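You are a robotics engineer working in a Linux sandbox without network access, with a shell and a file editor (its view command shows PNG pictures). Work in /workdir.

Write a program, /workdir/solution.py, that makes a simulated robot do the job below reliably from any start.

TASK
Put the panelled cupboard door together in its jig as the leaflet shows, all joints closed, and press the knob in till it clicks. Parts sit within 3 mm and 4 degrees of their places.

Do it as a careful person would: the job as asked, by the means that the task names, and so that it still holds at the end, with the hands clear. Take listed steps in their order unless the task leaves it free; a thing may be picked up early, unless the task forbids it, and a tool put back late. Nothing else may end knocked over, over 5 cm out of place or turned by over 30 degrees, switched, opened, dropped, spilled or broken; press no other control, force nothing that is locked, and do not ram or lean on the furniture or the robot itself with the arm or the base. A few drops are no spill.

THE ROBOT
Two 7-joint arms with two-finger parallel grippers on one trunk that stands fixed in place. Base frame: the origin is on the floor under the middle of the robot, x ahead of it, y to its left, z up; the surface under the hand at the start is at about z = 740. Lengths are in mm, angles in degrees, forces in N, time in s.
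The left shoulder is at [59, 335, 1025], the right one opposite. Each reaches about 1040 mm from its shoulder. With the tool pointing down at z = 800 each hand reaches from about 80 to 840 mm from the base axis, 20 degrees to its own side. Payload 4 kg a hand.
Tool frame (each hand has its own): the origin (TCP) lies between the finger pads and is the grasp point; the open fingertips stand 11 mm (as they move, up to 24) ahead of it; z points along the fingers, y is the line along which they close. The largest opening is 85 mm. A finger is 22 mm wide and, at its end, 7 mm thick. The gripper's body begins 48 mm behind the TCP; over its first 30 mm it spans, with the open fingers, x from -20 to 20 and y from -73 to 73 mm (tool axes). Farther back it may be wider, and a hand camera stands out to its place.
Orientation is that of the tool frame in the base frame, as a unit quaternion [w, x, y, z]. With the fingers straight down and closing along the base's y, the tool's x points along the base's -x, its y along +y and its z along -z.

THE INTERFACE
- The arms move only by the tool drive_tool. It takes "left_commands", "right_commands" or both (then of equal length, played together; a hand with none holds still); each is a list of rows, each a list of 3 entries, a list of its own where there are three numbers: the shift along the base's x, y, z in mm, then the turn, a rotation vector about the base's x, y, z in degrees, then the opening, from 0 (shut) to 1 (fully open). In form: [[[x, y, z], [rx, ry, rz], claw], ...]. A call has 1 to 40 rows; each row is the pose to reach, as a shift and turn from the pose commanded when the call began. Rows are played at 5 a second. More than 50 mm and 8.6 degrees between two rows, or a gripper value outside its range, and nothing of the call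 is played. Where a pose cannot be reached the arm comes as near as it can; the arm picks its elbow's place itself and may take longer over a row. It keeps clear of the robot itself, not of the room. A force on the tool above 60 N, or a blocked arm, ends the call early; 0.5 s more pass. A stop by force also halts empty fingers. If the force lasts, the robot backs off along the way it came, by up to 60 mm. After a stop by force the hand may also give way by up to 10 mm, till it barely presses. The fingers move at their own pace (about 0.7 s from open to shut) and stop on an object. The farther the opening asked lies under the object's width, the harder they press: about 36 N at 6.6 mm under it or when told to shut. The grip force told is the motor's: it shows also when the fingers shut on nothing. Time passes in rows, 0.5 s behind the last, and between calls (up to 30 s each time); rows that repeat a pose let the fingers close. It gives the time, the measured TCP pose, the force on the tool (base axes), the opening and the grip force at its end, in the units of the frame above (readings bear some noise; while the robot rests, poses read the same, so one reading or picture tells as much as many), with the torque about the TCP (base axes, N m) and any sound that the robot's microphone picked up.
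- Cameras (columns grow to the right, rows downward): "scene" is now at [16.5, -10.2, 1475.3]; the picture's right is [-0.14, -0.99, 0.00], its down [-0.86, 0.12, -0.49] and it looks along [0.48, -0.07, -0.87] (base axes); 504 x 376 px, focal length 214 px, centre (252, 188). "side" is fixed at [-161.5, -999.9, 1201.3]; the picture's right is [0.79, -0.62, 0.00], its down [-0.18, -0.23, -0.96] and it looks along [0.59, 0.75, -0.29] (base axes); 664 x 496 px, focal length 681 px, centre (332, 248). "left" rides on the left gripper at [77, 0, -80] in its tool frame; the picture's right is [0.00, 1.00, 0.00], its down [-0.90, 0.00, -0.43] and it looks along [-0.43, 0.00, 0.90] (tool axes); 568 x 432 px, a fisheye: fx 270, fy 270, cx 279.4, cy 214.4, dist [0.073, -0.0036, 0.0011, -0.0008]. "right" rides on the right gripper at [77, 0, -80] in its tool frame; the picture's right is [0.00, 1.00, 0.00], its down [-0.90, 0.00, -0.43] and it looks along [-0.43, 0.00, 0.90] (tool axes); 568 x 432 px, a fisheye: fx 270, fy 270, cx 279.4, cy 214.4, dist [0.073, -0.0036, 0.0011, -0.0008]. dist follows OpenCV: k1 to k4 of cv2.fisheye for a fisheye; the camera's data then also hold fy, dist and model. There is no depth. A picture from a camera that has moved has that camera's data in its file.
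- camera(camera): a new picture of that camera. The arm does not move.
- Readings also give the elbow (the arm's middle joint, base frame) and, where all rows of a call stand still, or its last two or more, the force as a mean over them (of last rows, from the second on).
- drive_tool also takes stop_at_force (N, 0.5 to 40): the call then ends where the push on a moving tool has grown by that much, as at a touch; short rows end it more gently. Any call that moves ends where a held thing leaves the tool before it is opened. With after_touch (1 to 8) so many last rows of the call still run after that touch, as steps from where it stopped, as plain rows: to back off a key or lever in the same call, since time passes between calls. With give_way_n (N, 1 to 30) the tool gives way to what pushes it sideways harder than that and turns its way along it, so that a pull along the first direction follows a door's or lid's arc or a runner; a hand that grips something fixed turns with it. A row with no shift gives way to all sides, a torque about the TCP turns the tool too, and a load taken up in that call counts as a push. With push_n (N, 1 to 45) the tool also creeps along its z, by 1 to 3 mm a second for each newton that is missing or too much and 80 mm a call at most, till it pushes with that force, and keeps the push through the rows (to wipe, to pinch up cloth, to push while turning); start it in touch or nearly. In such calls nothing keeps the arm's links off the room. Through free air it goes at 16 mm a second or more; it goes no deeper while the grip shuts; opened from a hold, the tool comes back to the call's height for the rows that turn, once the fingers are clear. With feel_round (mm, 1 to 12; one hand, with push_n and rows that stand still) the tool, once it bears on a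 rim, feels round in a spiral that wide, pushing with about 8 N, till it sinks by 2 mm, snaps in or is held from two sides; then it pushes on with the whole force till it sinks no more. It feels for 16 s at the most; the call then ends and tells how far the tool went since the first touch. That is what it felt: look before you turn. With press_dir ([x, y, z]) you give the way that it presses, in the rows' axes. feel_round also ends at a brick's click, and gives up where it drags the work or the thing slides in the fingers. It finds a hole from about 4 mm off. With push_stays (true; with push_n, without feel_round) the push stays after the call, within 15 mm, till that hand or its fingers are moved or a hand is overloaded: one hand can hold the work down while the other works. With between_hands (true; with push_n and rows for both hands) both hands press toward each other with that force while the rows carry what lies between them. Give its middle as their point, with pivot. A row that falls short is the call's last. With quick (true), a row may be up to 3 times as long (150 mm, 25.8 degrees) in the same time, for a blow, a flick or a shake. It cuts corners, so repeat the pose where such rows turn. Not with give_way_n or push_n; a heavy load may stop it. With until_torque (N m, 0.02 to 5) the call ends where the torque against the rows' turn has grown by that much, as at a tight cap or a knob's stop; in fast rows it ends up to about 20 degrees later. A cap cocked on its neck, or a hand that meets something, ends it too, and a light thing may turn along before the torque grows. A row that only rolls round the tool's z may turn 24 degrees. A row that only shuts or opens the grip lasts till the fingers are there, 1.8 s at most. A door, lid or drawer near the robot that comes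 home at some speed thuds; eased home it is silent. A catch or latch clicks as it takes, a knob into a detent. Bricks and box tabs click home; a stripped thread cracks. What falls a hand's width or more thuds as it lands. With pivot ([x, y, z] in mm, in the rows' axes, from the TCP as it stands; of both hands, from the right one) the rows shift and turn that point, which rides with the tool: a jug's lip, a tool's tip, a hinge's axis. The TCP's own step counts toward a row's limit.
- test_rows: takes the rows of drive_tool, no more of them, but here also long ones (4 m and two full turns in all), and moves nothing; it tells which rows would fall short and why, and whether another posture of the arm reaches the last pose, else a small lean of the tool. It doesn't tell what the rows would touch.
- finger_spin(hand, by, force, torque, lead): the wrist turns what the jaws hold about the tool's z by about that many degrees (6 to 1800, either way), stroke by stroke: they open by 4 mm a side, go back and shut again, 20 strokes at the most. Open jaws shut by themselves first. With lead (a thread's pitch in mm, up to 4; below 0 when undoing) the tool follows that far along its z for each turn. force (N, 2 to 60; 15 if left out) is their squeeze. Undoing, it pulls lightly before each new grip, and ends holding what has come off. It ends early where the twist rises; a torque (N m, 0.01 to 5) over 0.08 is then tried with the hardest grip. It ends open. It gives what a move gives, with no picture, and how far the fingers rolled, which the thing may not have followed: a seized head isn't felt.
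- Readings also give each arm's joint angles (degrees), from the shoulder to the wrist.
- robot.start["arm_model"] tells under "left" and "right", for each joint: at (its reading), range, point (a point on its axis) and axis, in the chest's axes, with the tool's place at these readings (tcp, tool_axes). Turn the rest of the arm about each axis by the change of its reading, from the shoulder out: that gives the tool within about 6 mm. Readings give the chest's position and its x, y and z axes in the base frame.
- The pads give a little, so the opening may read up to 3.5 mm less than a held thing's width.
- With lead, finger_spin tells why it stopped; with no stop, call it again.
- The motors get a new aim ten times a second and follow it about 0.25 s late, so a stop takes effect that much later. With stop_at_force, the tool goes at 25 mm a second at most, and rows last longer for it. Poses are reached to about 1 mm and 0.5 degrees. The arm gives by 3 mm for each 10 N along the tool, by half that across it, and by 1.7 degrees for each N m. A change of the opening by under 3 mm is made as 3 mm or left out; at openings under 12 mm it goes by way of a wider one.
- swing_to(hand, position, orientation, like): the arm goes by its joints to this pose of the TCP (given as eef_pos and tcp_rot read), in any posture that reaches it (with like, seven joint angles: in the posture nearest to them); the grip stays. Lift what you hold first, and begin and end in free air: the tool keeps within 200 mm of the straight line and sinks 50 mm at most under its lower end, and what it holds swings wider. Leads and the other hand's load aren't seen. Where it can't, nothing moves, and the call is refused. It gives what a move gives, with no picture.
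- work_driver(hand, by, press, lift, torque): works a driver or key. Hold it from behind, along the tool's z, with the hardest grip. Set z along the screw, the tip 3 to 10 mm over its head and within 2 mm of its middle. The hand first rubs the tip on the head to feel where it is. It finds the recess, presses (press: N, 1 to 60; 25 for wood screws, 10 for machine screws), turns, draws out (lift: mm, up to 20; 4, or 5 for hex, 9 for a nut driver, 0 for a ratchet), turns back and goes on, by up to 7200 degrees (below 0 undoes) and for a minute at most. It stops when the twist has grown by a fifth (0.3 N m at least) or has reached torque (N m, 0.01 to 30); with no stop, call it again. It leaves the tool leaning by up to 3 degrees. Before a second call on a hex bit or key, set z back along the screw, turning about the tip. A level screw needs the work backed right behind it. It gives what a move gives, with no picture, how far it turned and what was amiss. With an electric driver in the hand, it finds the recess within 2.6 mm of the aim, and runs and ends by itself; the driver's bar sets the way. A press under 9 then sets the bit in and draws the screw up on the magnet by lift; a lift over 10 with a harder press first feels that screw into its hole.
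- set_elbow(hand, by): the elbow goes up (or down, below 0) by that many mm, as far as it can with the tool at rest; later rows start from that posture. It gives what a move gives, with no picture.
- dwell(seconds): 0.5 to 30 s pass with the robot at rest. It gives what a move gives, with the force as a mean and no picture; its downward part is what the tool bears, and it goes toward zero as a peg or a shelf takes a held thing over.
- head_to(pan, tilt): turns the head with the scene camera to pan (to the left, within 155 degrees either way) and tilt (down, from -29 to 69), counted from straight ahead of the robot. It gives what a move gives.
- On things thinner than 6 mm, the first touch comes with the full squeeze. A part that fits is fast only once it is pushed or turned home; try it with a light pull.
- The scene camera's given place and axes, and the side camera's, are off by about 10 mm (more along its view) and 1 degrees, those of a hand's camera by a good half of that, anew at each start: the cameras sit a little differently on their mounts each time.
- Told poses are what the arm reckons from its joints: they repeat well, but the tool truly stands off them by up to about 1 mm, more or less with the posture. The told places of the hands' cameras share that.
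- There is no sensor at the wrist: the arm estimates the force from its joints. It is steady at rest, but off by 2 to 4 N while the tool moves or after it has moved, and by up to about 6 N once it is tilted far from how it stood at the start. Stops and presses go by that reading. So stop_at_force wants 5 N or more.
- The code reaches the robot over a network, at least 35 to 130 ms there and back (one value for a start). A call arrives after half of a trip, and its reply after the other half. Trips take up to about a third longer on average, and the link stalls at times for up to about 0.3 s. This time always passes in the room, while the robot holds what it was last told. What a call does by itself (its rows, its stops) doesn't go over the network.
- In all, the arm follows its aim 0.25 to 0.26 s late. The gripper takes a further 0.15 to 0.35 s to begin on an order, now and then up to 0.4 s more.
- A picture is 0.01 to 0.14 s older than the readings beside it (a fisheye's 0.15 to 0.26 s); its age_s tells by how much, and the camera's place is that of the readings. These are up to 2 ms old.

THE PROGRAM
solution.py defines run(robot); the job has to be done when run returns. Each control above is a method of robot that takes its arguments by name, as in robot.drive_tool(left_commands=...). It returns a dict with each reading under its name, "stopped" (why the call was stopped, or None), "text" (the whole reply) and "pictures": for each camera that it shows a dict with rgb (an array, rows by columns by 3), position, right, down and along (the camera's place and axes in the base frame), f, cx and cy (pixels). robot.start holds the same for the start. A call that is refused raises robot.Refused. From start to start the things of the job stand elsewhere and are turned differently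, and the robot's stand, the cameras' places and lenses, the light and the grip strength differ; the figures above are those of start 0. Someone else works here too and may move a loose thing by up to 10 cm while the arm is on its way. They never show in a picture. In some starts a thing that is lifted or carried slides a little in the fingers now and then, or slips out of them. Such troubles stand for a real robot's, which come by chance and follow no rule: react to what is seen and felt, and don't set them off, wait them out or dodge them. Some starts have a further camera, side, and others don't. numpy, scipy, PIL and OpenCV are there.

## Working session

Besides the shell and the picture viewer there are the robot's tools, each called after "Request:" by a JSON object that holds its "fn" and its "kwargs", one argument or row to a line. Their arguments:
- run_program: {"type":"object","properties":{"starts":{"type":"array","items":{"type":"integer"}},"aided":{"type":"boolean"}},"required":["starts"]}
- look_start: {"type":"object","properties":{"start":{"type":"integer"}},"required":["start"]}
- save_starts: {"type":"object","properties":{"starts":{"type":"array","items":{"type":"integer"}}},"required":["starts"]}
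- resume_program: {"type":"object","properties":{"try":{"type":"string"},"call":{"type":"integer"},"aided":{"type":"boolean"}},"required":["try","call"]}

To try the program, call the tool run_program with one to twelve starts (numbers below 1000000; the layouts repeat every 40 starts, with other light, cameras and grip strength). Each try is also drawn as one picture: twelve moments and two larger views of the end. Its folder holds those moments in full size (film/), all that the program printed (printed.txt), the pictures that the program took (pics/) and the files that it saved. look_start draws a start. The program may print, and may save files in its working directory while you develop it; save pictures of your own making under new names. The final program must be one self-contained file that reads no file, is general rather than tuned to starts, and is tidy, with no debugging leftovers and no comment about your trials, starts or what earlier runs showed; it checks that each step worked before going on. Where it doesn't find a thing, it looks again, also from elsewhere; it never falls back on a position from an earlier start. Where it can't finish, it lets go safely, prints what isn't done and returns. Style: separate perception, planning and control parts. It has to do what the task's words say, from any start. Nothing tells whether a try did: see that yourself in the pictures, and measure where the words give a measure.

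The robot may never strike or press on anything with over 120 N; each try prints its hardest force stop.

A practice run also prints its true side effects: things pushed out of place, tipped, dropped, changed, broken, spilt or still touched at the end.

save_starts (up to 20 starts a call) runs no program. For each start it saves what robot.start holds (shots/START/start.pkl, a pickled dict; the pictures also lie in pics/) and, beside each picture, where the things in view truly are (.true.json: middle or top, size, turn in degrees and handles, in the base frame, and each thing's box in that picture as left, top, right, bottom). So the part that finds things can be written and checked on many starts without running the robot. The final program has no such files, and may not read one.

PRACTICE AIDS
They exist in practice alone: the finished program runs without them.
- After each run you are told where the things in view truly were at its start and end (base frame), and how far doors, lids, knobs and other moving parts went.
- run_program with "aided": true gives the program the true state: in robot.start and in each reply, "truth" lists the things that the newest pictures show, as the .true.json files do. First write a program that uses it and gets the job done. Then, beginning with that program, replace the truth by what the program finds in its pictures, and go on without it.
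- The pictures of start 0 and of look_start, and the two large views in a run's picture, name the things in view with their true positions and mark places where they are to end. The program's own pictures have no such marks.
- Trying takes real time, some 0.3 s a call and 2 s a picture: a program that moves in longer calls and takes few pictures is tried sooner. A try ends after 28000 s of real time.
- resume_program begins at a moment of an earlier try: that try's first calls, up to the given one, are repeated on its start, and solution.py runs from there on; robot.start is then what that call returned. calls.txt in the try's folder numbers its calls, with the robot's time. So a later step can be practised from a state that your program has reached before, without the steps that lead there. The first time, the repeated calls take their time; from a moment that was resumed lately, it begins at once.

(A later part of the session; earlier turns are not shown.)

View /tmp/o.png

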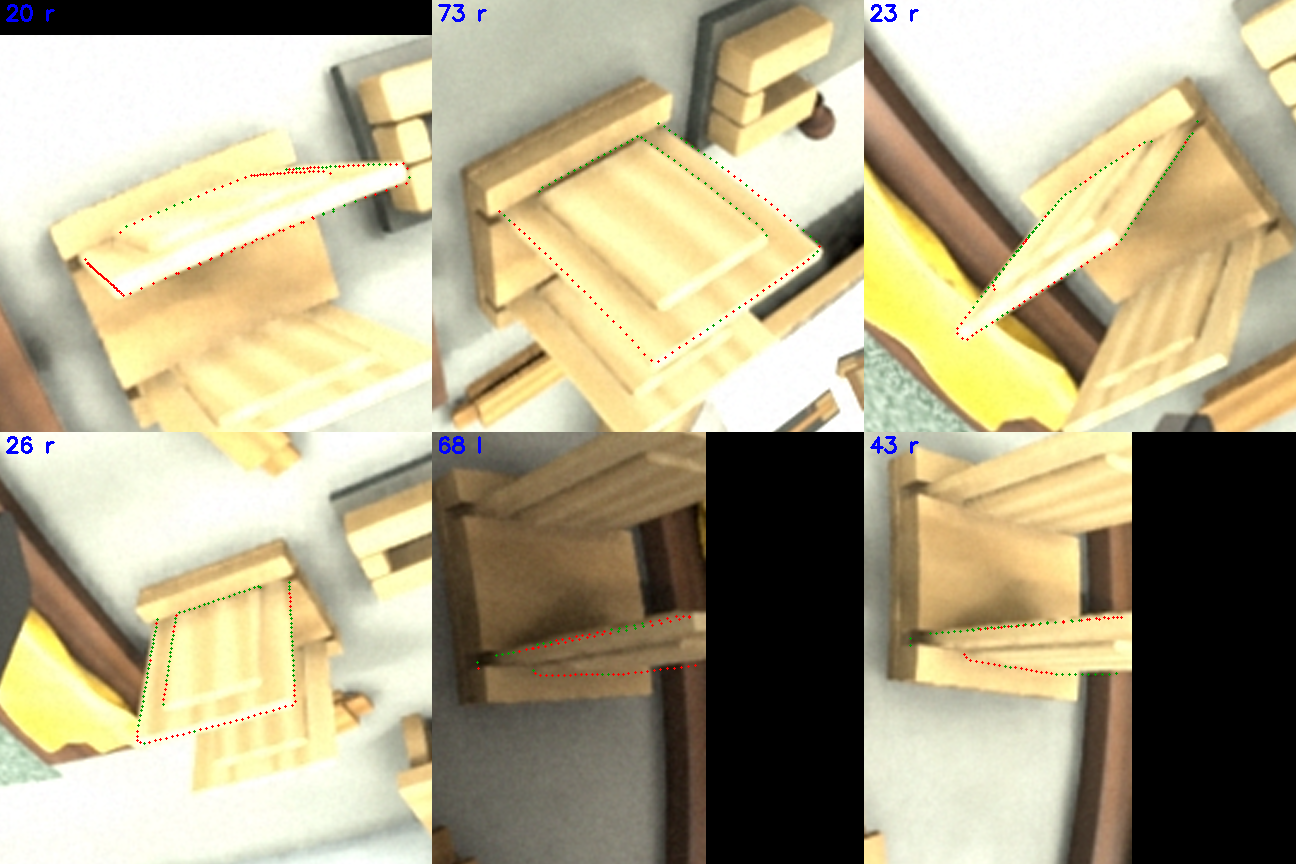

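```bash
cd /workdir; wc -l src/*.py; grep -n "^class \|    def \|^def " src/p5_job.py
```

```text
   356 src/p1_geometry.py
   735 src/p2_perception.py
   865 src/p3_planning.py
   335 src/p4_control.py
   720 src/p5_job.py
  3011 total
10:class Scout:
15:    def __init__(self, rig, scene, pilot):
20:    def tour(self, poses_of):
29:    def get_bearings(self):
48:    def lacking(self, family):
53:    def lose(self, part):
59:    def keep_high(self):
65:    def take_stock(self):
89:    def still_there(self, views, part):
94:    def check_rails(self, views):
108:    def find_parts(self, views):
129:    def find_in_slots(self):
142:    def newcomers(self):
146:    def unsearched(self, what, place, apart):
152:    def find_strays(self, views):
167:    def identify(self, views):
187:    def awkwardness(bar, side):
191:    def name_bars(self, views, signs):
213:    def check_place(self, part, views, leeway=8.0):
223:    def measure_load(self, hand, views, roughly=True):
249:    def looks_home(self, views, part, slot):
262:class Porter:
265:    def __init__(self, rig, scene, pilot, scout):
268:    def reach_for(self, part, ways):
281:    def take(self, part, ways):
306:    def lay_down(self, hand, goal):
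316:    def shove(self, part, ways):
331:    def free_hands(self):
347:    def hand_over(self, giver, plan):
367:class Fitter:
372:    def __init__(self, hand, plan, scene, pilot, scout):
376:    def aim(self, short, nudge=(0, 0)):
382:    def short_of_seat(self):
385:    def joint(self):
394:    def watch_from(self, azimuth, elevation, away=165, cone=35):
399:    def watch(self):
402:    def bring(self):
410:    def line_up(self, roughly=False):
422:    def slide_in(self, nudge):
430:    def insert(self):
439:    def fit_part(self):
446:class KnobFitter(Fitter):
451:    def watch(self):
454:    def brace(self):
466:    def unbrace(self, tool):
470:    def probe(self, nudge):
484:    def has_entered(self):
493:    def insert(self):
511:class Closer:
514:    def __init__(self, rig, scene, pilot, scout):
517:    def close(self, part, slot, views):
528:    def inspect(self):
536:    def push(self, part, slot):
550:    def clamp(self):
568:class Joiner:
574:    def __init__(self, robot):
582:    def work(self):
602:    def open_slots(self, names=tuple(SLOTS)):
605:    def stage(self):
608:    def built_before(self, slot):
613:    def plans(self, part, slot, T=None, passing=False):
618:    def advance(self):
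632:    def serve(self, parts, slots):
648:    def fetch_from_behind(self):
662:    def shove(self, part):
670:    def lay_elsewhere(self, part, slots, bound=np.inf):
672:        def onward(T):
686:    def install(self, plans):
700:    def leave(self):
708:def run(robot):
```

```bash
cd /workdir; diff -r src src_v9; cat dev/ed.py
```

```text
diff -r src/p2_perception.py src_v9/p2_perception.py
34,37d33
<     def burnt(self, pixels):
<         """Which places of the picture are too bright to show their true colour."""
<         return lookup(self.raw, pixels).max(-1) > 246
< 
320,332d315
< SLIDES = ([shift(15 * turn(Y, angle)[:3, 2]) for angle in range(0, 360, 45)]
<           + [shift(28 * turn(Y, angle)[:3, 2]) for angle in (-35, 0, 35)] + [turn(Y, angle) for angle in (-24, -12, 12, 24)])
< 
< 
< def far_slide(views, part, tool, spread, sliding, things):
<     """The best fit of a held part among the poses to which it may have slid a long way between the pads."""
<     frees = [Free(part.at(tool @ slide @ inv(tool) @ part.T), spread, tool) for slide in SLIDES]
<     for free in frees:
<         search(views, free, things, 24, sliding)
<         fit(views, [free], things)
<     return max(frees, key=lambda free: free.match + free.proof)
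< 
< 
482,484c465
<             pixels = view.project(inner)
<             warm = warmth(lookup(colours, pixels)) > 0.12
<             filled.append(warm[warm | ~view.burnt(pixels)])
---
>             filled.append(warmth(lookup(colours, view.project(inner))) > 0.12)
487,488c468,469
<     (found, weights), filled = np.concatenate(rimmed).T, np.concatenate(filled)
<     return float(found @ weights / (weights.sum() + 3) * (filled.sum() / (len(filled) + 1e-9)) ** 3)
---
>     found, weights = np.concatenate(rimmed).T
>     return float(found @ weights / (weights.sum() + 3) * np.concatenate(filled).mean() ** 3)
diff -r src/p5_job.py src_v9/p5_job.py
235,240d234
<             if min(free.match, free.proof) < 0.8 and part.kind != "knob":
<                 slid = far_slide(views, part.at(hand.T @ hand.held), hand.T, spread, sliding, self.scene.things(part))
<                 if slid.match + slid.proof > free.match + free.proof + 0.1:
<                     part.T = slid.bodies[0].T
<                     free = Free(part, spread, hand.T)
<                 fit(views, [free] + others, things)
def sub(f,a,b,n=1):
    f={'g':'p1_geometry','p':'p2_perception','n':'p3_planning','c':'p4_control','j':'p5_job'}[f]; f=f'/workdir/src/{f}.py'
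    s=open(f).read(); assert s.count(a)>=1,(f,a); open(f,'w').write(s.replace(a,b) if n==0 else s.replace(a,b,n))
def cut(f,a,b,new):
    f={'g':'p1_geometry','p':'p2_perception','n':'p3_planning','c':'p4_control','j':'p5_job'}[f]; f=f'/workdir/src/{f}.py'
    s=open(f).read(); i=s.index(a); j=s.index(b,i) if b else len(s); open(f,'w').write(s[:i]+new+s[j:])
```

```bash
cd /workdir; sed -n 1,365p src/p5_job.py
```

```text
# =============================================================================
# The job
# =============================================================================

FAMILIES = ("stile", "rail", "panel", "knob")


class Scout:
    """Looks round with the hand cameras and keeps the scene true to the bench."""

    HEIGHTS = {"stile": 60, "rail": 60, "panel": 130}  # how high a fallen part may stand

    def __init__(self, rig, scene, pilot):
        self.rig, self.scene, self.pilot = rig, scene, pilot
        self.lost, self.searched, self.fixtures, self.recent, self.struck = [], [], [], [], []
        self.up_to_date = False

    def tour(self, poses_of):
        views = []
        for hand in sorted(self.rig.hands.values(), key=lambda hand: -distance(hand.T, home(hand.side))[0]):
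            if hand.free:
                self.pilot.park(hand.other)
                self.pilot.set_gap(hand, FULL_GAP)
                views += [hand.look() for T in poses_of(hand.side) if self.pilot.try_travel(hand, T)]
        return views

    def get_bearings(self):
        """Find the jig, calibrate the cameras on it, then find the furniture."""
        scene, lenses = self.scene, [hand.lens for hand in self.rig.hands.values()]
        scene.unseen = [obstacle("unseen", shift(Z * BENCH), (200, 1200), span(900), (0, 150))]
        views = []
        for move in (0 * X, 70 * X, -70 * X):
            views += self.tour(lambda side: [shift(move) @ T for T in survey_poses(side)])
            for lens in lenses:
                balance(lens, [view for view in views if view.lens is lens])
            jig = find_jig(views)
            if jig:
                scene.unseen = [obstacle("unseen", jig.T, (-400, 400), span(900), (0, 50)),
                                obstacle("unseen", jig.T, (-60, 400), (-400, -180), (0, 135))]
                close = self.tour(lambda side: calibration_poses(side, jig))
                if calibrate(close + nearest_views(views, jig, [], 4), jig, lenses) > 0.7:
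                    scene.jig, self.recent = jig, views + close
                    return find_furniture(self.recent, scene)
        raise Trouble("the jig was not found")

    def lacking(self, family):
        """How many parts of a family are neither in the door nor known on the bench."""
        known = self.scene.loose + list(self.scene.door.values())
        return sum(slot.kind.endswith(family) for slot in SLOTS.values()) - sum(b.kind.endswith(family) for b in known)

    def lose(self, part):
        if part in self.scene.loose:
            self.scene.loose.remove(part)
            self.lost.insert(0, part)
        self.keep_high()

    def keep_high(self):
        """While a part is lacking, the hands keep as high over the whole bench as it may stand."""
        heights = [height for family, height in self.HEIGHTS.items() if self.lacking(family)]
        bench = [obstacle("unseen", self.scene.jig.T, (-BRINK, 400), span(900), (0, max(heights)))] if heights else []
        self.scene.unseen = bench + (self.struck if self.lacking("rail") else [])

    def take_stock(self):
        """Find every loose part, with more and more views while any is lacking."""
        scene = self.scene
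        views, self.recent, self.searched = self.recent or self.tour(survey_poses), [], []
        for part in [part for part in scene.loose if not self.still_there(views, part)]:
            self.lose(part)
        self.check_rails(views)
        self.find_parts(views)
        self.find_in_slots()
        self.find_strays(views)
        for x, y, azimuth in ((130, -290, -50), (120, 0, 0), (60, 330, 30), (-170, -300, -30), (-150, 0, 0), (-150, 380, 30)):
            if any(self.lacking(family) for family in FAMILIES):
                for turned_by in (-45, 45):
                    views += self.pilot.view_of(apply(scene.jig.T, (x, y, 10)), bearing(azimuth + turned_by, 62), 270)
                self.find_parts(views)
        self.find_strays(views)
        self.lost = [part for part in self.lost if self.lacking(part.family)]
        self.fixtures = self.fixtures or scene.clutter
        tallest = max([body.shape.boxes[0, 1, 2] for body in scene.unseen] + [0])
        scene.unseen = [obstacle("unseen", body.T, *np.transpose(body.shape.boxes[0])[:2], (0, tallest))
                        for body in self.newcomers() if tallest]
        self.identify(views)
        self.up_to_date = True

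    def still_there(self, views, part):
        twin, others = part.at(part.T), self.scene.things(part)
        locate(views, twin, others, looseness(part), reach=0)
        return presence(views, twin, others) > PRESENT[part.family] and distance(twin.T, part.T)[0] < 4

    def check_rails(self, views):
        """A falling part may have struck a rail that stands free; one that has left its seat counts as lost."""
        scene, self.struck = self.scene, []
        for name in [name for name in STAGES[1] if name in scene.door and "top stile" not in scene.door]:
            rail = scene.door.pop(name)
            twin = rail.at(scene.jig.T @ SLOTS[name].T)
            locate(views, twin, scene.things(), (0.7, 0.7, 0.3, 0.5, 0.5, 0.7), reach=0)
            if presence(views, twin, scene.things()) > 0.5:
                scene.door[name] = rail
            else:
                self.lost.insert(0, rail)
                self.struck.append(obstacle("unseen", shift(rail.position), span(30), span(100), span(75)))
        self.keep_high()

    def find_parts(self, views):
        scene = self.scene
        for place in racked_panels(scene.rack)[::-1] if scene.rack else []:
            if self.lacking("panel") and all(np.linalg.norm(body.position - place.position) > 45 for body in scene.loose):
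                panel = find_racked(views, place, scene.things())
                scene.loose += [panel] if panel else []
        tall = [body for body in scene.things() if body.kind in ("panel", "shelf") or body in scene.door.values()]
        level = Slice(views, BENCH + 16, tall)
        wood = level.oak * unexplained(scene, 3)
        for family in ("stile", "rail"):
            if self.lacking(family):
                scene.loose += find_bars(views, wood, family, self.lacking(family), scene.things())
        scene.clutter = find_clutter(level, scene)
        self.keep_high()
        for place in knob_places(level, unexplained(scene, 3))[:3]:
            if self.lacking("knob") and self.unsearched("blot", place, 20):
                close = [view for azimuth in (-50, 50) for view in self.pilot.view_of(place, bearing(azimuth, 58), 165)]
                knob = likeliest(close or views, knob_guesses(place), scene.things())
                scene.loose += [knob] if knob else []
        scene.clutter = find_clutter(level, scene)

    def find_in_slots(self):
        """A part that was lost right before its slot may have stayed in it."""
        scene = self.scene
        for part, slot in itertools.product(self.lost, SLOTS.values()):
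            goal = scene.jig.T @ slot.T
            move = goal[:3, 3] - part.position
            guess = part.at(shift(slot.way * (move @ slot.way)) @ part.T)
            if part.kind == slot.kind and slot.name not in scene.door and self.lacking(part.family) and engaged(guess, slot, scene.jig):
                near = [view for azimuth in (-55, 55) for view in self.pilot.view_of(guess.position, bearing(azimuth, 30), 230)]
                locate(near, guess, scene.things(), np.r_[1 + 3 * np.abs(slot.way), 1, 1, 1])
                if presence(near, guess, scene.things()) > PRESENT[part.family]:
                    scene.loose.append(guess)

    def newcomers(self):
        """The clutter that was not there at first; before that is known, all of it."""
        return [body for body in self.scene.clutter if all(outside(body.position + Z, old) > 0 for old in self.fixtures)]

    def unsearched(self, what, place, apart):
        """Tells, once only, that this place has not been searched for this."""
        new = all(what != other or np.linalg.norm((place - there)[:2]) > apart for other, there in self.searched)
        self.searched += [(what, place)] * new
        return new

    def find_strays(self, views):
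        """Look closely for lacking parts where they were last known, and wherever something new lies."""
        scene = self.scene
        for family in FAMILIES:
            for body in [part for part in self.lost if part.family == family] + self.newcomers()[:4]:
                place = np.r_[body.position[:2], BENCH + 25]
                if self.lacking(family) and self.unsearched(family, place, 50):
                    for azimuth, elevation in ((0, 45), (-75, 42), (-150, 70), (150, 70), (75, 42)):
                        views += self.pilot.view_of(place, bearing(azimuth, elevation), 170 + SHAPES[family].radius / 2)
                    part = find_stray(views, family, place, scene.things(), self.fixtures)
                    if part:
                        scene.loose.append(part)
                        scene.clutter = find_clutter(Slice(views, BENCH + 16, scene.things()), scene)
                        self.keep_high()

    def identify(self, views):
        """Look at the edges of unknown stiles and rails till their grooves tell what they are."""
        scene = self.scene
        bars = [body for body in scene.loose if body.kind in ("stile", "rail")]
        signs = {bar: {side: groove_sign(views, bar, side, scene.things()) for side in (1, -1)} for bar in bars}
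        edges = sorted(itertools.product(bars, (1, -1)), key=lambda edge: self.awkwardness(*edge))
        for bar, side in edges + edges:
            self.name_bars(views, signs)
            normal = side * bar.T[:3, 1]
            if bar.kind in ("stile", "rail") and not signs[bar][side] and normal[2] > -0.5:
                points = edge_face(bar, side, (-5, 0, 5))[::3].reshape(-1, 3) + 0.5 * normal
                near = self.pilot.view_of(points, normal + 0.7 * Z, 185, cone=48)
                if near:
                    self.check_place(bar, near)
                    views = near + views
                    locate(views, bar, scene.things(), looseness(bar), reach=0)
                    signs[bar][side] = groove_sign(views, bar, side, scene.things())
        self.name_bars(views, signs)

    @staticmethod
    def awkwardness(bar, side):
        normal = side * bar.T[:3, 1]
        return np.linalg.norm((bar.position + 200 * normal - (350, 0, 0))[:2]) - 400 * normal[2]

    def name_bars(self, views, signs):
        """Give each bar whose edges are known well enough its kind, with its y toward its groove."""
        scene = self.scene
        for bar, sign in list(signs.items()) * 2:
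            if bar.kind == "rail" and (sum(sign.values()) == 2 or not self.lacking("end rail")):
                kind = "middle rail"
            elif bar.kind == "rail" and sign[1] != sign[-1] and (-1 in sign.values() or not self.lacking("middle rail")):
                kind = "end rail"
            elif bar.kind == "stile" and sign[1] != sign[-1]:
                kind = "plain stile"
            else:
                continue
            T = bar.T @ turn(Z, 180 * (sign[1] < sign[-1]))
            if bar.kind == "stile":
                ways = [(hole_sign(views, bar.at(T @ way), scene.things(bar)), T @ way) for way in HALF_TURNS[::2]]
                seen, drilled = max(ways, key=lambda way: way[0])
                if self.lacking("drilled stile") and (seen > 0 or not self.lacking("plain stile")):
                    kind, T = "drilled stile", drilled
                elif not self.lacking("plain stile"):
                    continue
            bar.kind, bar.shape, bar.T = kind, SHAPES[kind], T

    def check_place(self, part, views, leeway=8.0):
        """See that a loose part lies where it is thought to, and mend its pose where one view can."""
        before, racked = part.T, looseness(part) is RACKED
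        match = locate(views, part, self.scene.things(), looseness(part), reach=0 if racked else 16)
        found = match > (0.3 if racked else 0.5 if part.kind == "panel" else SURE) and distance(before, part.T)[0] < leeway
        if not found or part.kind == "panel" and looseness(part) is not FLAT:
            part.T = before
        if not found:
            raise Astray(part, f"the {part.kind} is not where it should be")

    def measure_load(self, hand, views, roughly=True):
        """Fit the held part, and the door with it, to the views; the part may have slid between the pads."""
        part, things = hand.load, self.scene.things()
        spread = np.array((4, 0.6, 4, 0.4, 3, 0.4) if roughly else (0.7, 0.5, 0.7, 0.3, 0.5, 0.3))
        sliding = np.array((1, 0.1, 1, 0.1, 1, 0.1))
        if part.kind == "knob":
            spread, sliding = spread + (0, 0, 0, 2, 5 if roughly else 2, 2), 1.0
        elif hand.grip.width == FIELD_WIDTH:
            spread, sliding = spread + (0, 0, 0, 1, 0, 0), np.array((1, 0.1, 0.3, 1, 1, 0.1))
        free, others = Free(part, spread, hand.T), door_play(self.scene)
        if roughly:
            refit(views, free, others, things, sliding)
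            if min(free.match, free.proof) < 0.8 and part.kind != "knob":
                slid = far_slide(views, part.at(hand.T @ hand.held), hand.T, spread, sliding, self.scene.things(part))
                if slid.match + slid.proof > free.match + free.proof + 0.1:
                    part.T = slid.bodies[0].T
                    free = Free(part, spread, hand.T)
                fit(views, [free] + others, things)
        else:
            fit(views, [free] + others, things)
        register(views, free, others, things)
        if free.match < 0.35:
            part.T = hand.T @ hand.held
            raise Trouble(f"the {part.kind} cannot be made out in the hand")
        hand.held = inv(hand.T) @ part.T

    def looks_home(self, views, part, slot):
        """Whether the views show the part at its seat."""
        others = door_play(self.scene)
        part.T = goal = self.scene.jig.T @ slot.T
        spread = np.array((0.6, 0.6, 0.6, 0.3, 0.4, 0.4))
        free = Free(part, spread + 3 * np.r_[np.abs(slot.way), 0, 0, 0])
        refit(views, free, others, self.scene.things())
        register(views, free, others, self.scene.things())
        shortfall = ((apply(goal, part.shape.skin) - apply(part.T, part.shape.skin)) @ slot.way).max()
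        part.T = goal
        return free.match > (0.6 if part.kind.endswith(("stile", "rail")) else 0.42) and shortfall < 1.8


class Porter:
    """Takes parts up, passes them from hand to hand and lays them down."""

    def __init__(self, rig, scene, pilot, scout):
        self.rig, self.scene, self.pilot, self.scout = rig, scene, pilot, scout

    def reach_for(self, part, ways):
        """Bring a hand over the part for the first of these (pick, tool pose to carry it to) that it gets to."""
        earlier = len(part.setbacks)
        for (pick, later), setbacks in [(way, setbacks_at(part, way[0].side, way[0].tool(part))) for way in ways]:
            hand, tool = self.rig.hands[pick.side], pick.tool(part)
            if setbacks_at(part, hand.side, tool) == setbacks and len(part.setbacks) < earlier + 4:
                part.setbacks.append((hand.side, tool))
                above = pick.above(part)
                self.pilot.set_gap(hand, pick.opening)
                if self.pilot.reach(hand, within_reach(hand.side, shift(30 * Z) @ above), [above, tool], later):
                    return pick
        raise Trouble(f"no hand gets to the {part.kind}")

    def take(self, part, ways):
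        """Grip a part in one of these ways and lift it; gives the pick."""
        pick = self.reach_for(part, ways)
        hand = self.rig.hands[pick.side]
        self.scout.check_place(part, [hand.look()])
        tool, lift, above = pick.tool(part), pick.lift(part), pick.above(part)
        hand.go(above)
        arrived = hand.ease_to(tool)
        if arrived and pick.grip.width == FIELD_WIDTH:
            hand.feel(hand.aim @ shift(12 * Z), 6)
        if not (arrived and hand.shut(pick.grip.width)):
            hand.open(pick.opening)
            hand.go(above)
            raise Trouble(f"the fingers did not get hold of the {part.kind}")
        lying, part.T = part.T, part.T @ pick.stance
        hand.carry(part, pick.grip)
        height = hand.aim[2, 3]
        if hand.feel(shift(0.35 * lift) @ hand.aim, 12) or hand.T[2, 3] < height + 0.2 * lift[2]:
            hand.let_go()
            part.T = lying
            raise Trouble(f"the {part.kind} is stuck")
        hand.go(above)
        part.setbacks = []
        return pick

    def lay_down(self, hand, goal):
        part, tool = hand.load, hand.tool_for(goal)
        self.pilot.travel(hand, shift(30 * Z) @ tool, [tool])
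        for _ in range(2):
            if not hand.feel(shift(-Z) @ tool, 6) or distance(hand.T, tool)[0] < 6:
                break
        hand.let_go()
        part.T = goal
        self.scout.check_place(part, [hand.look()], 18)

    def shove(self, part, ways):
        """Push a part that cannot be gripped to where it has more room."""
        hand, tool, legs, from_above = self.pilot.approach(ways, 1.0, lambda T: T @ shift(-Z * RETREAT))
        part.setbacks.append((hand.side, tool))
        self.scout.check_place(part, [hand.look()])
        if hand.ease_to(tool, 8):
            if from_above:
                hand.feel(shift(-10 * Z) @ tool, 6)
                hand.play([shift(-2 * Z) @ hand.aim])
            for leg in legs:
                hand.ease_to(shift(leg) @ hand.aim, 12 if from_above else 7)
            hand.go_by(9 * Z if from_above else -3 * unit(legs[-1]))
        hand.back_off()
        self.scout.up_to_date = False

    def free_hands(self):
        """Lay down whatever the hands hold, and open them."""
        for hand in self.rig.hands.values():
            if hand.load:
                holding = [Pick(hand.side, Grip(inv(hand.held), hand.grip.width, 0), np.eye(4), 0, 0)]
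                for _, _, goal in shifts_for(hand.load, holding, self.scene, lambda moved: 0.0)[:3]:
                    with suppress(Trouble):
                        self.lay_down(hand, goal)
                    if not hand.load:
                        break
            if hand.load:
                hand.feel(shift(Z * (BENCH - hand.T[2, 3])) @ hand.aim, 8)
                hand.let_go()
            if not hand.free:
                hand.open(hand.gap + 20)

    def hand_over(self, giver, plan):
        taker, part = giver.other, plan.part
        self.pilot.travel(giver, giver.tool_for(plan.meeting))
        self.scout.measure_load(giver, [giver.look()])
        self.pilot.set_gap(taker, plan.grip.width + 22)
        tool = part.T @ plan.grip.T
        self.pilot.travel(taker, tool @ shift(-Z * RETREAT), [tool])
        self.scout.measure_load(giver, [giver.look(), taker.look()])
        tool = part.T @ plan.grip.T
        taker.go(tool @ shift(-Z * 40))
        if not taker.ease_to(tool) or not taker.shut(plan.grip.width):
            taker.open(plan.grip.width + 22)
            taker.go(tool @ shift(-Z * RETREAT))
            raise Trouble(f"the {part.kind} could not be passed over")
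        taker.carry(part, plan.grip)
        giver.open(giver.grip.width + 22)
        giver.back_off()
        return taker
```

```bash
cd /workdir; sed -n 365,720p src/p5_job.py
```

```text
class Fitter:
    """Puts the part that a hand holds into its slot."""

    NUDGES = ((0, 0), (0, 0), (1, 0), (-1, 0), (0, 1), (0, -1), (0, 0))

    def __init__(self, hand, plan, scene, pilot, scout):
        self.hand, self.helper, self.slot, self.plan = hand, hand.other, plan.slot, plan
        self.scene, self.pilot, self.scout = scene, pilot, scout

    def aim(self, short, nudge=(0, 0)):
        """The tool pose that holds the part so far short of its seat, and a little to one side."""
        goal = seat(self.slot, self.scene.jig, self.scene.door) @ self.plan.symmetry
        aside = np.insert(np.array(nudge, float), np.abs(self.slot.way).argmax(), 0)
        return self.hand.tool_for(shift(aside - self.slot.way * short) @ goal)

    def short_of_seat(self):
        return (self.aim(0)[:3, 3] - self.hand.T[:3, 3]) @ self.slot.way

    def joint(self):
        """Points about the place where the part enters its joint; of a stile, about the end nearer the other hand."""
        slot = self.slot
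        points = apply(shift(-slot.way * slot.travel) @ self.scene.jig.T @ slot.T, SHAPES[slot.kind].skin)
        front = points[points @ slot.way > (points @ slot.way).max() - 1]
        if slot.kind.endswith("stile"):
            front = front[self.helper.side * (front[:, 1] - self.scene.jig.position[1]) > 60] + 14 * Z
        return front[::len(front) // 12 + 1] - 2 * slot.way - 11 * X * (slot.kind != "knob")

    def watch_from(self, azimuth, elevation, away=165, cone=35):
        """A view of the joint by the other hand, which keeps out of this one's way."""
        ahead = [self.hand.gripper(T) for T in (self.aim(0), self.aim(0) @ shift(-Z * RETREAT))]
        return self.pilot.view_of(self.joint(), bearing(azimuth * self.helper.side, elevation), away, [self.helper], cone, ahead)

    def watch(self):
        return self.watch_from(28, 28, 185) if self.slot.kind.endswith("stile") else self.watch_from(55, 28)

    def bring(self):
        """Hold the part a little before its joint, and see how it lies in the fingers."""
        hand, travel = self.hand, self.slot.travel
        further = [self.aim(travel), self.aim(0)]
        if not self.pilot.reach(hand, within_reach(hand.side, self.aim(travel + 24)), further):
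            self.pilot.travel(hand, self.aim(travel + HOVER + 6), further)
        self.scout.measure_load(hand, [hand.look()] + self.watch())

    def line_up(self, roughly=False):
        """Correct the part's place just before its joint by what both cameras show; gives their last views."""
        for _ in range(3):
            self.hand.go(self.aim(self.slot.travel + HOVER))
            views = [self.hand.look(), self.helper.look()]
            self.scout.measure_load(self.hand, views, roughly)
            length, angle = distance(self.hand.T, self.aim(self.slot.travel + HOVER))
            if length < 1.8 and angle < 0.9:
                break
            roughly = False
        return views

    def slide_in(self, nudge):
        """Lower the part by feel; tells whether it has gone home."""
        self.hand.go(self.aim(self.slot.travel + 3, nudge), within=0.5)
        self.hand.feel(self.aim(-6, nudge), 8)
        if self.short_of_seat() < self.slot.travel - 8:
            self.hand.feel(self.aim(-9, nudge), 18)
        return self.short_of_seat() < 3.0

    def insert(self):
        """Put the part in; where it lands on a rim, draw it back, look again and try a little to the side."""
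        for number, nudge in enumerate(self.NUDGES):
            self.line_up(roughly=number > 0)
            if self.slide_in(nudge):
                return
            self.hand.go_by(self.slot.way * (self.short_of_seat() - self.slot.travel - HOVER))
        raise Trouble(f"the {self.slot.name} does not go in")

    def fit_part(self):
        """Bring the part, put it in and let go."""
        self.bring()
        self.insert()
        self.hand.let_go()


class KnobFitter(Fitter):
    """Puts the knob's pin into its hole and presses it home, while the other hand holds the stile against it."""

    SPAN = THICKNESS + 16

    def watch(self):
        return self.watch_from(75, 12)

    def brace(self):
        """Take hold of the top stile beside the hole; gives the helper's pose there."""
        helper, stile = self.helper, self.scene.door["top stile"]
        ways = braces(stile, helper.side, self.aim(-2), Boxes(self.scene.obstacles(stile)))
        for _ in range(3):
            _, tool = self.pilot.approach(ways, self.SPAN, lambda T: T @ shift(-Z * RETREAT))
            if helper.ease_to(tool) and helper.shut(THICKNESS):
                return tool
            self.unbrace(tool)
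            ways = [way for way in ways if distance(way[2], tool)[0] > 25]
        raise Trouble("the top stile cannot be held")

    def unbrace(self, tool):
        self.helper.open(self.SPAN)
        self.helper.go(tool @ shift(-Z * RETREAT))

    def probe(self, nudge):
        """Push the pin on lightly, step by step; tells whether it has found the hole."""
        hand, helper, way, travel = self.hand, self.helper, self.slot.way, self.slot.travel
        hand.go(self.aim(travel + 3, nudge), within=0.3)
        self.pilot.rig.rest()
        stand, force = helper.T, helper.force
        for depth in np.arange(2.0, 16, 2.0):
            stopped = hand.play([self.aim(travel - depth, nudge)] * 3)
            if self.short_of_seat() + step_between(stand, helper.T)[0] @ way < travel - 6:
                return True
            if stopped or (helper.force - force) @ way > 6.5:
                break
        return False

    def has_entered(self):
        """Whether the cameras show the pin well in its hole."""
        views = [self.hand.look(), self.helper.look()]
        with suppress(Trouble):
            self.scout.measure_load(self.hand, views)
            length, angle = distance(self.hand.T, self.aim(0))
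            return length < self.slot.travel - 5 and angle < 6
        return False

    def insert(self):
        """A pin that misses the hole turns the knob in the fingers, so each new try begins with a new look."""
        hand, way = self.hand, self.slot.way
        for number, nudge in enumerate(self.NUDGES):
            if number:
                self.bring()
            views = self.line_up()
            self.scout.measure_load(hand, views + self.watch_from(60, 68, 150, 25), roughly=False)
            tool, before = self.brace(), hand.aim
            entered = self.probe(nudge) and (hand.press_till_click(way, self.short_of_seat() + 6) or self.has_entered())
            if not entered:
                hand.go(before)
            self.unbrace(tool)
            if entered:
                return
        raise Trouble("the knob does not go in")


class Closer:
    """Closes the joints: sees that a part is home in its slot, and presses it there where it is not."""

    def __init__(self, rig, scene, pilot, scout):
        self.rig, self.scene, self.pilot, self.scout = rig, scene, pilot, scout

    def close(self, part, slot, views):
        """Count the part to the door once it is home."""
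        if slot.kind == "knob":
            part.T = seat(slot, self.scene.jig, self.scene.door)
            if not self.rig.clicks or not (views and self.scout.looks_home(views, part, slot)):
                self.clamp()
        elif not (views and self.scout.looks_home(views, part, slot)):
            self.push(part, slot)
        self.scene.loose.remove(part)
        self.scene.door[slot.name] = part

    def inspect(self):
        """Look the finished door over from both sides; a top stile that has risen is pressed down again."""
        corners = [(apply(self.scene.jig.T, (-10, 110 * side, 160)), bearing(30 * side, 25)) for side in (LEFT, RIGHT)]
        views = [view for point, toward in corners for view in self.pilot.view_of(point, toward, 200)]
        stile = self.scene.door.pop("top stile")
        self.scene.loose.append(stile)
        self.close(stile, SLOTS["top stile"], views)

    def push(self, part, slot):
        """Press on the part with the fingertips, which also feel how high it stands."""
        scene, rise = self.scene, (slot.travel + 12) * Z
        part.T = scene.jig.T @ slot.T
        fixed, heights = Boxes(scene.obstacles(part)), []
        for point in press_points(slot, scene.jig):
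            hand, tool = self.pilot.approach(pokes(point, scene.jig, rise[2], fixed), 1.0, lambda T: shift(rise) @ T)
            for force in (10, 20):
                hand.feel(shift(-9 * Z) @ tool, force)
            heights.append(hand.T[2, 3] - tool[2, 3])
            hand.go(shift(rise) @ tool)
        if not -4 < min(heights[-2:]) <= max(heights[-2:]) < 2.5:
            raise Trouble(f"the {slot.name} does not sit in its place")

    def clamp(self):
        """Squeeze the knob home against the back of its stile, so that the door bears no load."""
        ways, gap = clamps(self.scene.door["top stile"], Boxes(self.scene.obstacles())), CLAMP_WIDTH + 18
        hand, tool = self.pilot.approach(ways, gap, lambda T: T @ shift(-Z * RETREAT))
        home = False
        if hand.ease_to(tool):
            for _ in range(3):
                clicks = self.rig.clicks
                spanned = hand.shut(CLAMP_WIDTH)
                home = spanned and (self.rig.clicks > clicks or hand.gap < CLAMP_WIDTH + 0.7)
                hand.open(gap)
                if home or not spanned:
                    break
        hand.go(tool @ shift(-Z * RETREAT))
        if not home:
            raise Trouble("the knob has not clicked home")


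class Joiner:
    """Puts the door together, stage by stage."""

    ATTEMPTS = 7
    EASY, HARD = 5.0, 12.0

    def __init__(self, robot):
        self.rig, self.scene = Rig(robot), Scene()
        self.pilot = Pilot(self.rig, self.scene)
        self.scout = Scout(self.rig, self.scene, self.pilot)
        self.porter = Porter(self.rig, self.scene, self.pilot, self.scout)
        self.closer = Closer(self.rig, self.scene, self.pilot, self.scout)
        self.shifted, self.shoved = [], []

    def work(self):
        self.scout.get_bearings()
        failures = Counter()
        while self.open_slots():
            try:
                if not self.scout.up_to_date:
                    self.porter.free_hands()
                    self.scout.take_stock()
                self.advance()
            except (Trouble, ValueError) as trouble:  # a fit that degenerates raises the latter
                stage = tuple(self.stage())
                failures[stage] += 0.5 if isinstance(trouble, Astray) else 1
                if failures[stage] >= self.ATTEMPTS:
                    raise
                print(f"Looking again, since {trouble}.")
                self.scout.up_to_date = False
                if isinstance(trouble, Astray):
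                    self.scout.lose(trouble.part)
        self.closer.inspect()

    def open_slots(self, names=tuple(SLOTS)):
        return [SLOTS[name] for name in names if name not in self.scene.door]

    def stage(self):
        return next(stage for stage in STAGES if self.open_slots(stage))

    def built_before(self, slot):
        """The parts, not yet there, that will stand in the jig when this slot's turn comes."""
        earlier = itertools.takewhile(lambda stage: slot.name not in stage, STAGES)
        return [Body(s.kind, self.scene.jig.T @ s.T) for stage in earlier for s in self.open_slots(stage)]

    def plans(self, part, slot, T=None, passing=False):
        """Plans for a part and a slot; with T, as they would be if the part lay there."""
        fixed = Boxes(self.scene.obstacles(part) + self.built_before(slot))
        return plans_for(part if T is None else part.at(T), slot, self.scene.jig.T @ slot.T, fixed, passing)

    def advance(self):
        """Do the next thing that the stage needs; a panel that has fallen against the door comes first."""
        scene, slots = self.scene, self.open_slots(self.stage())
        needed = [part for part in scene.loose if slots[0].kind.endswith(part.family)]
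        for part, slot in itertools.product(needed, slots):
            if part.kind == slot.kind and engaged(part, slot, scene.jig):
                return self.closer.close(part, slot, [])
        if self.stage() is STAGES[1] and self.fetch_from_behind():
            return
        fallen = [part for part in needed if part.kind == "panel" and looseness(part) is not RACKED
                  and clearance(part.T, part_boxes(part), Boxes([scene.jig]), 60)[0] < 60]
        if not (self.serve(fallen, slots) or self.serve(needed, slots)):
            raise Trouble(f"no {slots[0].kind} can be {'taken' if needed else 'found'}")

    def serve(self, parts, slots):
        """Seat one of the parts, or first move it or its neighbour somewhere handier; tells whether there was a way."""
        plans = {(part, slot): self.plans(part, slot) for slot in slots for part in parts if part.kind == slot.kind}
        costs = {pair: min([plan.cost for plan in plans[pair]] + [self.HARD]) for pair in plans}
        chosen = best_pairs(costs)
        for part, slot in chosen:
            if costs[part, slot] < self.EASY + 2 * self.shifted.count(part):
                return self.install(plans[part, slot])
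            if part.kind != "panel" and self.lay_elsewhere(part, [slot], costs[part, slot] - 1.5):
                return True
        if any(self.install(self.plans(part, slot, passing=True)) for part, slot in chosen):
            return True
        neighbours = [other for other in self.scene.loose for part in parts
                      if other.family != part.family and clearance(part.T, part_boxes(part), Boxes([other]))[0] < 22]
        return any(self.lay_elsewhere(part, []) for part in parts + neighbours) or any(map(self.shove, parts))

    def fetch_from_behind(self):
        """Move a part that the growing door would shut in; tells whether one was moved."""
        for part in self.scene.loose:
            slots = [slot for slot in self.open_slots() if slot.kind.endswith(part.kind)]
            if part.kind != "panel" and part not in self.shifted and slots:
                door = self.built_before(SLOTS["right panel"] if part.kind.endswith("rail") else slots[0])
                options = picks(part, Boxes(self.scene.obstacles(part) + door))
                behind = part.kind == "knob" and part.position[0] > self.scene.jig.position[0] - 90
                if (behind or not options or options[0].cost > 3) and self.lay_elsewhere(part, slots):
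                    return True
                if (behind or not options) and self.shove(part):
                    return True
        return False

    def shove(self, part):
        """Push a part aside, unless that has been tried often enough; tells whether it was pushed."""
        ways = shoves(part, self.scene) if self.shoved.count(part.family) < 7 else []
        if ways:
            self.shoved.append(part.family)
            self.porter.shove(part, ways)
        return bool(ways)

    def lay_elsewhere(self, part, slots, bound=np.inf):
        """Lay a part where one of the slots costs less than the bound; tells whether a way was found."""
        def onward(T):
            fitting = [slot for slot in slots if slot.kind == part.kind]
            return min([plan.cost for slot in fitting for plan in self.plans(part, slot, T)[:1]] + [self.HARD])

        options = picks(part, Boxes(self.scene.obstacles(part))) if self.shifted.count(part) < 3 else []
        ways = shifts_for(part, options, self.scene, onward, bound) if options else []
        if not ways:
            return False
        self.shifted.append(part)
        pick = self.porter.take(part, [(pick, goal @ pick.grip.T) for _, pick, goal in ways])
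        self.porter.lay_down(self.rig.hands[pick.side], next(goal for _, p, goal in ways if p is pick))
        self.scout.identify([])
        return True

    def install(self, plans):
        """Seat a part by the first of these plans that a hand can begin; tells whether there were any."""
        if not plans:
            return False
        pick = self.porter.take(plans[0].part, [(plan.pick, plan.delivery(self.scene.jig)) for plan in plans])
        plan = next(plan for plan in plans if plan.pick is pick)
        hand = self.rig.hands[pick.side]
        if plan.meeting is not None:
            hand = self.porter.hand_over(hand, plan)
        fitter = KnobFitter if plan.slot.kind == "knob" else Fitter
        fitter(hand, plan, self.scene, self.pilot, self.scout).fit_part()
        self.closer.close(plan.part, plan.slot, [hand.look(), hand.other.look()])
        return True

    def leave(self):
        try:
            self.porter.free_hands()
        finally:
            for hand in self.rig.hands.values():
                self.pilot.park(hand)


def run(robot):
    joiner, checked = Joiner(robot), False
    try:
        joiner.work()
        checked = True
    except Exception as trouble:  # whatever went wrong, the hands are still to be cleared
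        print(f"Giving up, since {trouble}.")
    try:
        joiner.leave()
    except Exception as trouble:
        print(f"The hands could not be cleared, since {trouble}.")
    undone = [slot.name for slot in joiner.open_slots()] or ["the last look at the joints"] * (not checked)
    print("Not done: " + ", ".join(undone) + "." if undone else "The door is together and its knob is in.")
```

```bash
cd /workdir; grep -n "TENON\|SLOTS = \|Slot(" src/p1_geometry.py; sed -n '/^Slot/,/^STAGES/p' src/p1_geometry.py; sed -n '/^def balance/,/^def /p;/^def presence/,/^def /p;/^def find_racked/,/^def /p;/^def racked_panels/,/^def /p;/^class View/,/^def /p' src/p2_perception.py src/p1_geometry.py; grep -n "PRESENT\b" src/*.py; cat /tmp/f1.py
```

```text
219:TENON_LENGTH, TENON_WIDTH, TENON_THICKNESS = 18.0, 23.7, 6.4
245:    tenons = np.array([half[0] + TENON_LENGTH - EASED, TENON_WIDTH / 2, TENON_THICKNESS / 2])
class View:
    """One picture of a hand camera, with the hands that stood in it."""

    def __init__(self, picture, lens, hands):
        self.lens, self.hands = lens, hands
        self.raw = np.asarray(picture["rgb"])
        self.told = frame(picture["right"], picture["along"], picture["position"])
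        self.focal = np.array([picture["f"], picture.get("fy", picture["f"])], float)
        self.centre = np.array([picture["cx"], picture["cy"]], float)
        self.dist = np.array(picture["dist"], float)
        self.offset = np.zeros(6)

    @property
    def T(self):
        return self.told @ twist(self.lens.mount) @ twist(self.offset)

    def colours(self, blur=0.6):
        return cv2.GaussianBlur(self.raw.astype(np.float32) * self.lens.gains, (0, 0), blur)

    def burnt(self, pixels):
        """Which places of the picture are too bright to show their true colour."""
        return lookup(self.raw, pixels).max(-1) > 246

    def pixels(self, local):
        """Where points, given in the camera's frame, show in the fisheye picture."""
        radius = np.hypot(local[..., 0], local[..., 1]) + 1e-9
        angle = np.arctan2(radius, local[..., 2])
        bent = angle * np.polyval(np.r_[self.dist[::-1], 1], np.minimum(angle, 1.4) ** 2)
        return self.centre + self.focal * local[..., :2] * (bent / radius)[..., None]

    def project(self, points):
        return self.pixels(apply(inv(self.T), points))

    def covers(self, pixels, border=5):
        height, width = self.raw.shape[:2]
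        inside = (pixels > border).all(-1) & (pixels < (width - border, height - border)).all(-1)
        return inside & (np.linalg.norm((pixels - self.centre) / self.focal, axis=-1) < 1.12)

    def sees(self, points, bodies=(), own=None):
        """Which points are in the picture with neither a hand nor one of the bodies before them."""
        seen = self.covers(self.project(points))
        for body in list(self.hands) + list(bodies):
            margin = 2.5 if body.kind == "hand" else 0.0 if body is own else 0.4
            seen[seen] = ~hidden(points[seen], self.T[:3, 3], body, margin)
        return seen


def hidden(points, eye, body, margin):
def balance(lens, views):
    """Set a camera's gains so that the bench, which fills most of its pictures, comes out grey."""
    samples = []
    for view in views:
        rgb, seen = level_colours(view, BENCH)
        samples.append(rgb[seen & (np.abs(MAP_Y) < 330) & (np.abs(MAP_X - 600) < 220)[:, None]])
    samples = np.concatenate(samples)
    cast = np.median(samples / (samples.mean(1, keepdims=True) + 1), axis=0)
    lens.gains = (lens.gains * cast.mean() / cast).astype(np.float32)


class Slice:
    """What all views agree on at one height: wood shows only where it truly fills that level."""

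    def __init__(self, views, height, bodies=()):
        layers = [level_colours(view, height, bodies) for view in views]
        rgb, seen = (np.array(part) for part in zip(*layers))
        self.seen = seen.any(0)
        warm = np.where(seen, warmth(rgb), 2.0)
        self.warm = np.where(self.seen, warm.min(0), 0).astype(np.float32)
        self.rgb = (rgb * seen[..., None]).sum(0) / np.maximum(seen.sum(0), 1)[..., None]
        hue = redness(self.rgb)
        self.oak = (self.warm * np.clip((0.20 - np.abs(hue - 0.46)) / 0.05, 0, 1)).astype(np.float32)
        self.walnut = (self.warm * np.clip((hue - 0.58) / 0.05, 0, 1)).astype(np.float32)


def stencil(rectangles, rim, yaw):
def presence(views, body, things):
    """How surely the views show a body at its pose: wood all over it, and edges round its outer outline."""
    others, filled, rimmed = [thing for thing in things if thing is not body], [], []
    for view in nearest_views(views, body, things):
        colours, eye = view.colours(), view.T[:3, 3]
        edges = Edges(view, colours, body, things, 4)
        inner = apply(body.T, body.shape.core)
        inner = inner[view.sees(inner, others)]
        if len(edges.points) and len(inner):
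            outer = edges.outline & ~hidden(3 * edges.points - 2 * eye, eye, body, -0.7)
            slack = np.maximum(1.3, 1.1 * np.linalg.norm(edges.gradient, axis=1))
            rimmed.append(np.column_stack([np.abs(edges.peaks()[0]).min(1) < slack, edges.weight])[outer])
            pixels = view.project(inner)
            warm = warmth(lookup(colours, pixels)) > 0.12
            filled.append(warm[warm | ~view.burnt(pixels)])
    if not filled:
        return 0.0
    (found, weights), filled = np.concatenate(rimmed).T, np.concatenate(filled)
    return float(found @ weights / (weights.sum() + 3) * (filled.sum() / (len(filled) + 1e-9)) ** 3)


def likeliest(views, guesses, things, least=SURE):
def racked_panels(rack):
    return [Body("panel", rack.T @ frame(-Y, -X, (x, 0, RACK_FLOOR + PANEL_HEIGHT / 2))) for x in span(RACK_PITCH / 2)]


def find_racked(views, panel, things):
def find_racked(views, panel, things):
    """The panel that stands in this one's slot of the rack, also some way along it; None if there is none."""
    guesses = [(panel.at(panel.T @ shift(along * X)), abs(along) / 400) for along in (0, -14, 14, -28, 28)]
    for guess, _ in guesses:
        locate(views, guess, things, RACKED)
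    worth, best = max(((presence(views, guess, things) - handicap, guess) for guess, handicap in guesses), key=lambda pair: pair[0])
    return best if worth > PRESENT["panel"] else None


def bar_guesses(kind, T):
src/p2_perception.py:440:PRESENT = {"stile": 0.7, "rail": 0.7, "panel": 0.6, "knob": 0.6}
src/p2_perception.py:522:    return best if worth > PRESENT["panel"] else None
src/p2_perception.py:688:        if apart and worth > PRESENT[kind]:
src/p5_job.py:92:        return presence(views, twin, others) > PRESENT[part.family] and distance(twin.T, part.T)[0] < 4
src/p5_job.py:139:                if presence(near, guess, scene.things()) > PRESENT[part.family]:
exec(open('/workdir/dev/frompics.py').read())
sc,views,lenses,m=bearings('036_start214'); print(m,sc.jig.position,sc.rack and sc.rack.position,[l.gains for l in lenses.values()],[l.mount for l in lenses.values()])
more,_=load('036_start214',69,245,lenses)
for vs in (views,views+more):
  sc.loose=[]
  for place in racked_panels(sc.rack)[::-1]:
    things=sc.things()
    gs=[place.at(place.T@shift(a*X)) for a in (0,-14,14,-28,28)]
    for g in gs: mm=locate(vs,g,things,RACKED); print('  ',g.position,g.T[:3,1],'%.2f %.2f'%(mm,presence(vs,g,things)),[v.n for v in nearest_views(vs,g,things)])
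    p=find_racked(vs,place,things); print(p and p.position); sc.loose+=[p] if p else []
    if p is None and vs is views: show(nearest_views(vs,gs[0],things),[gs[0]],things)
```

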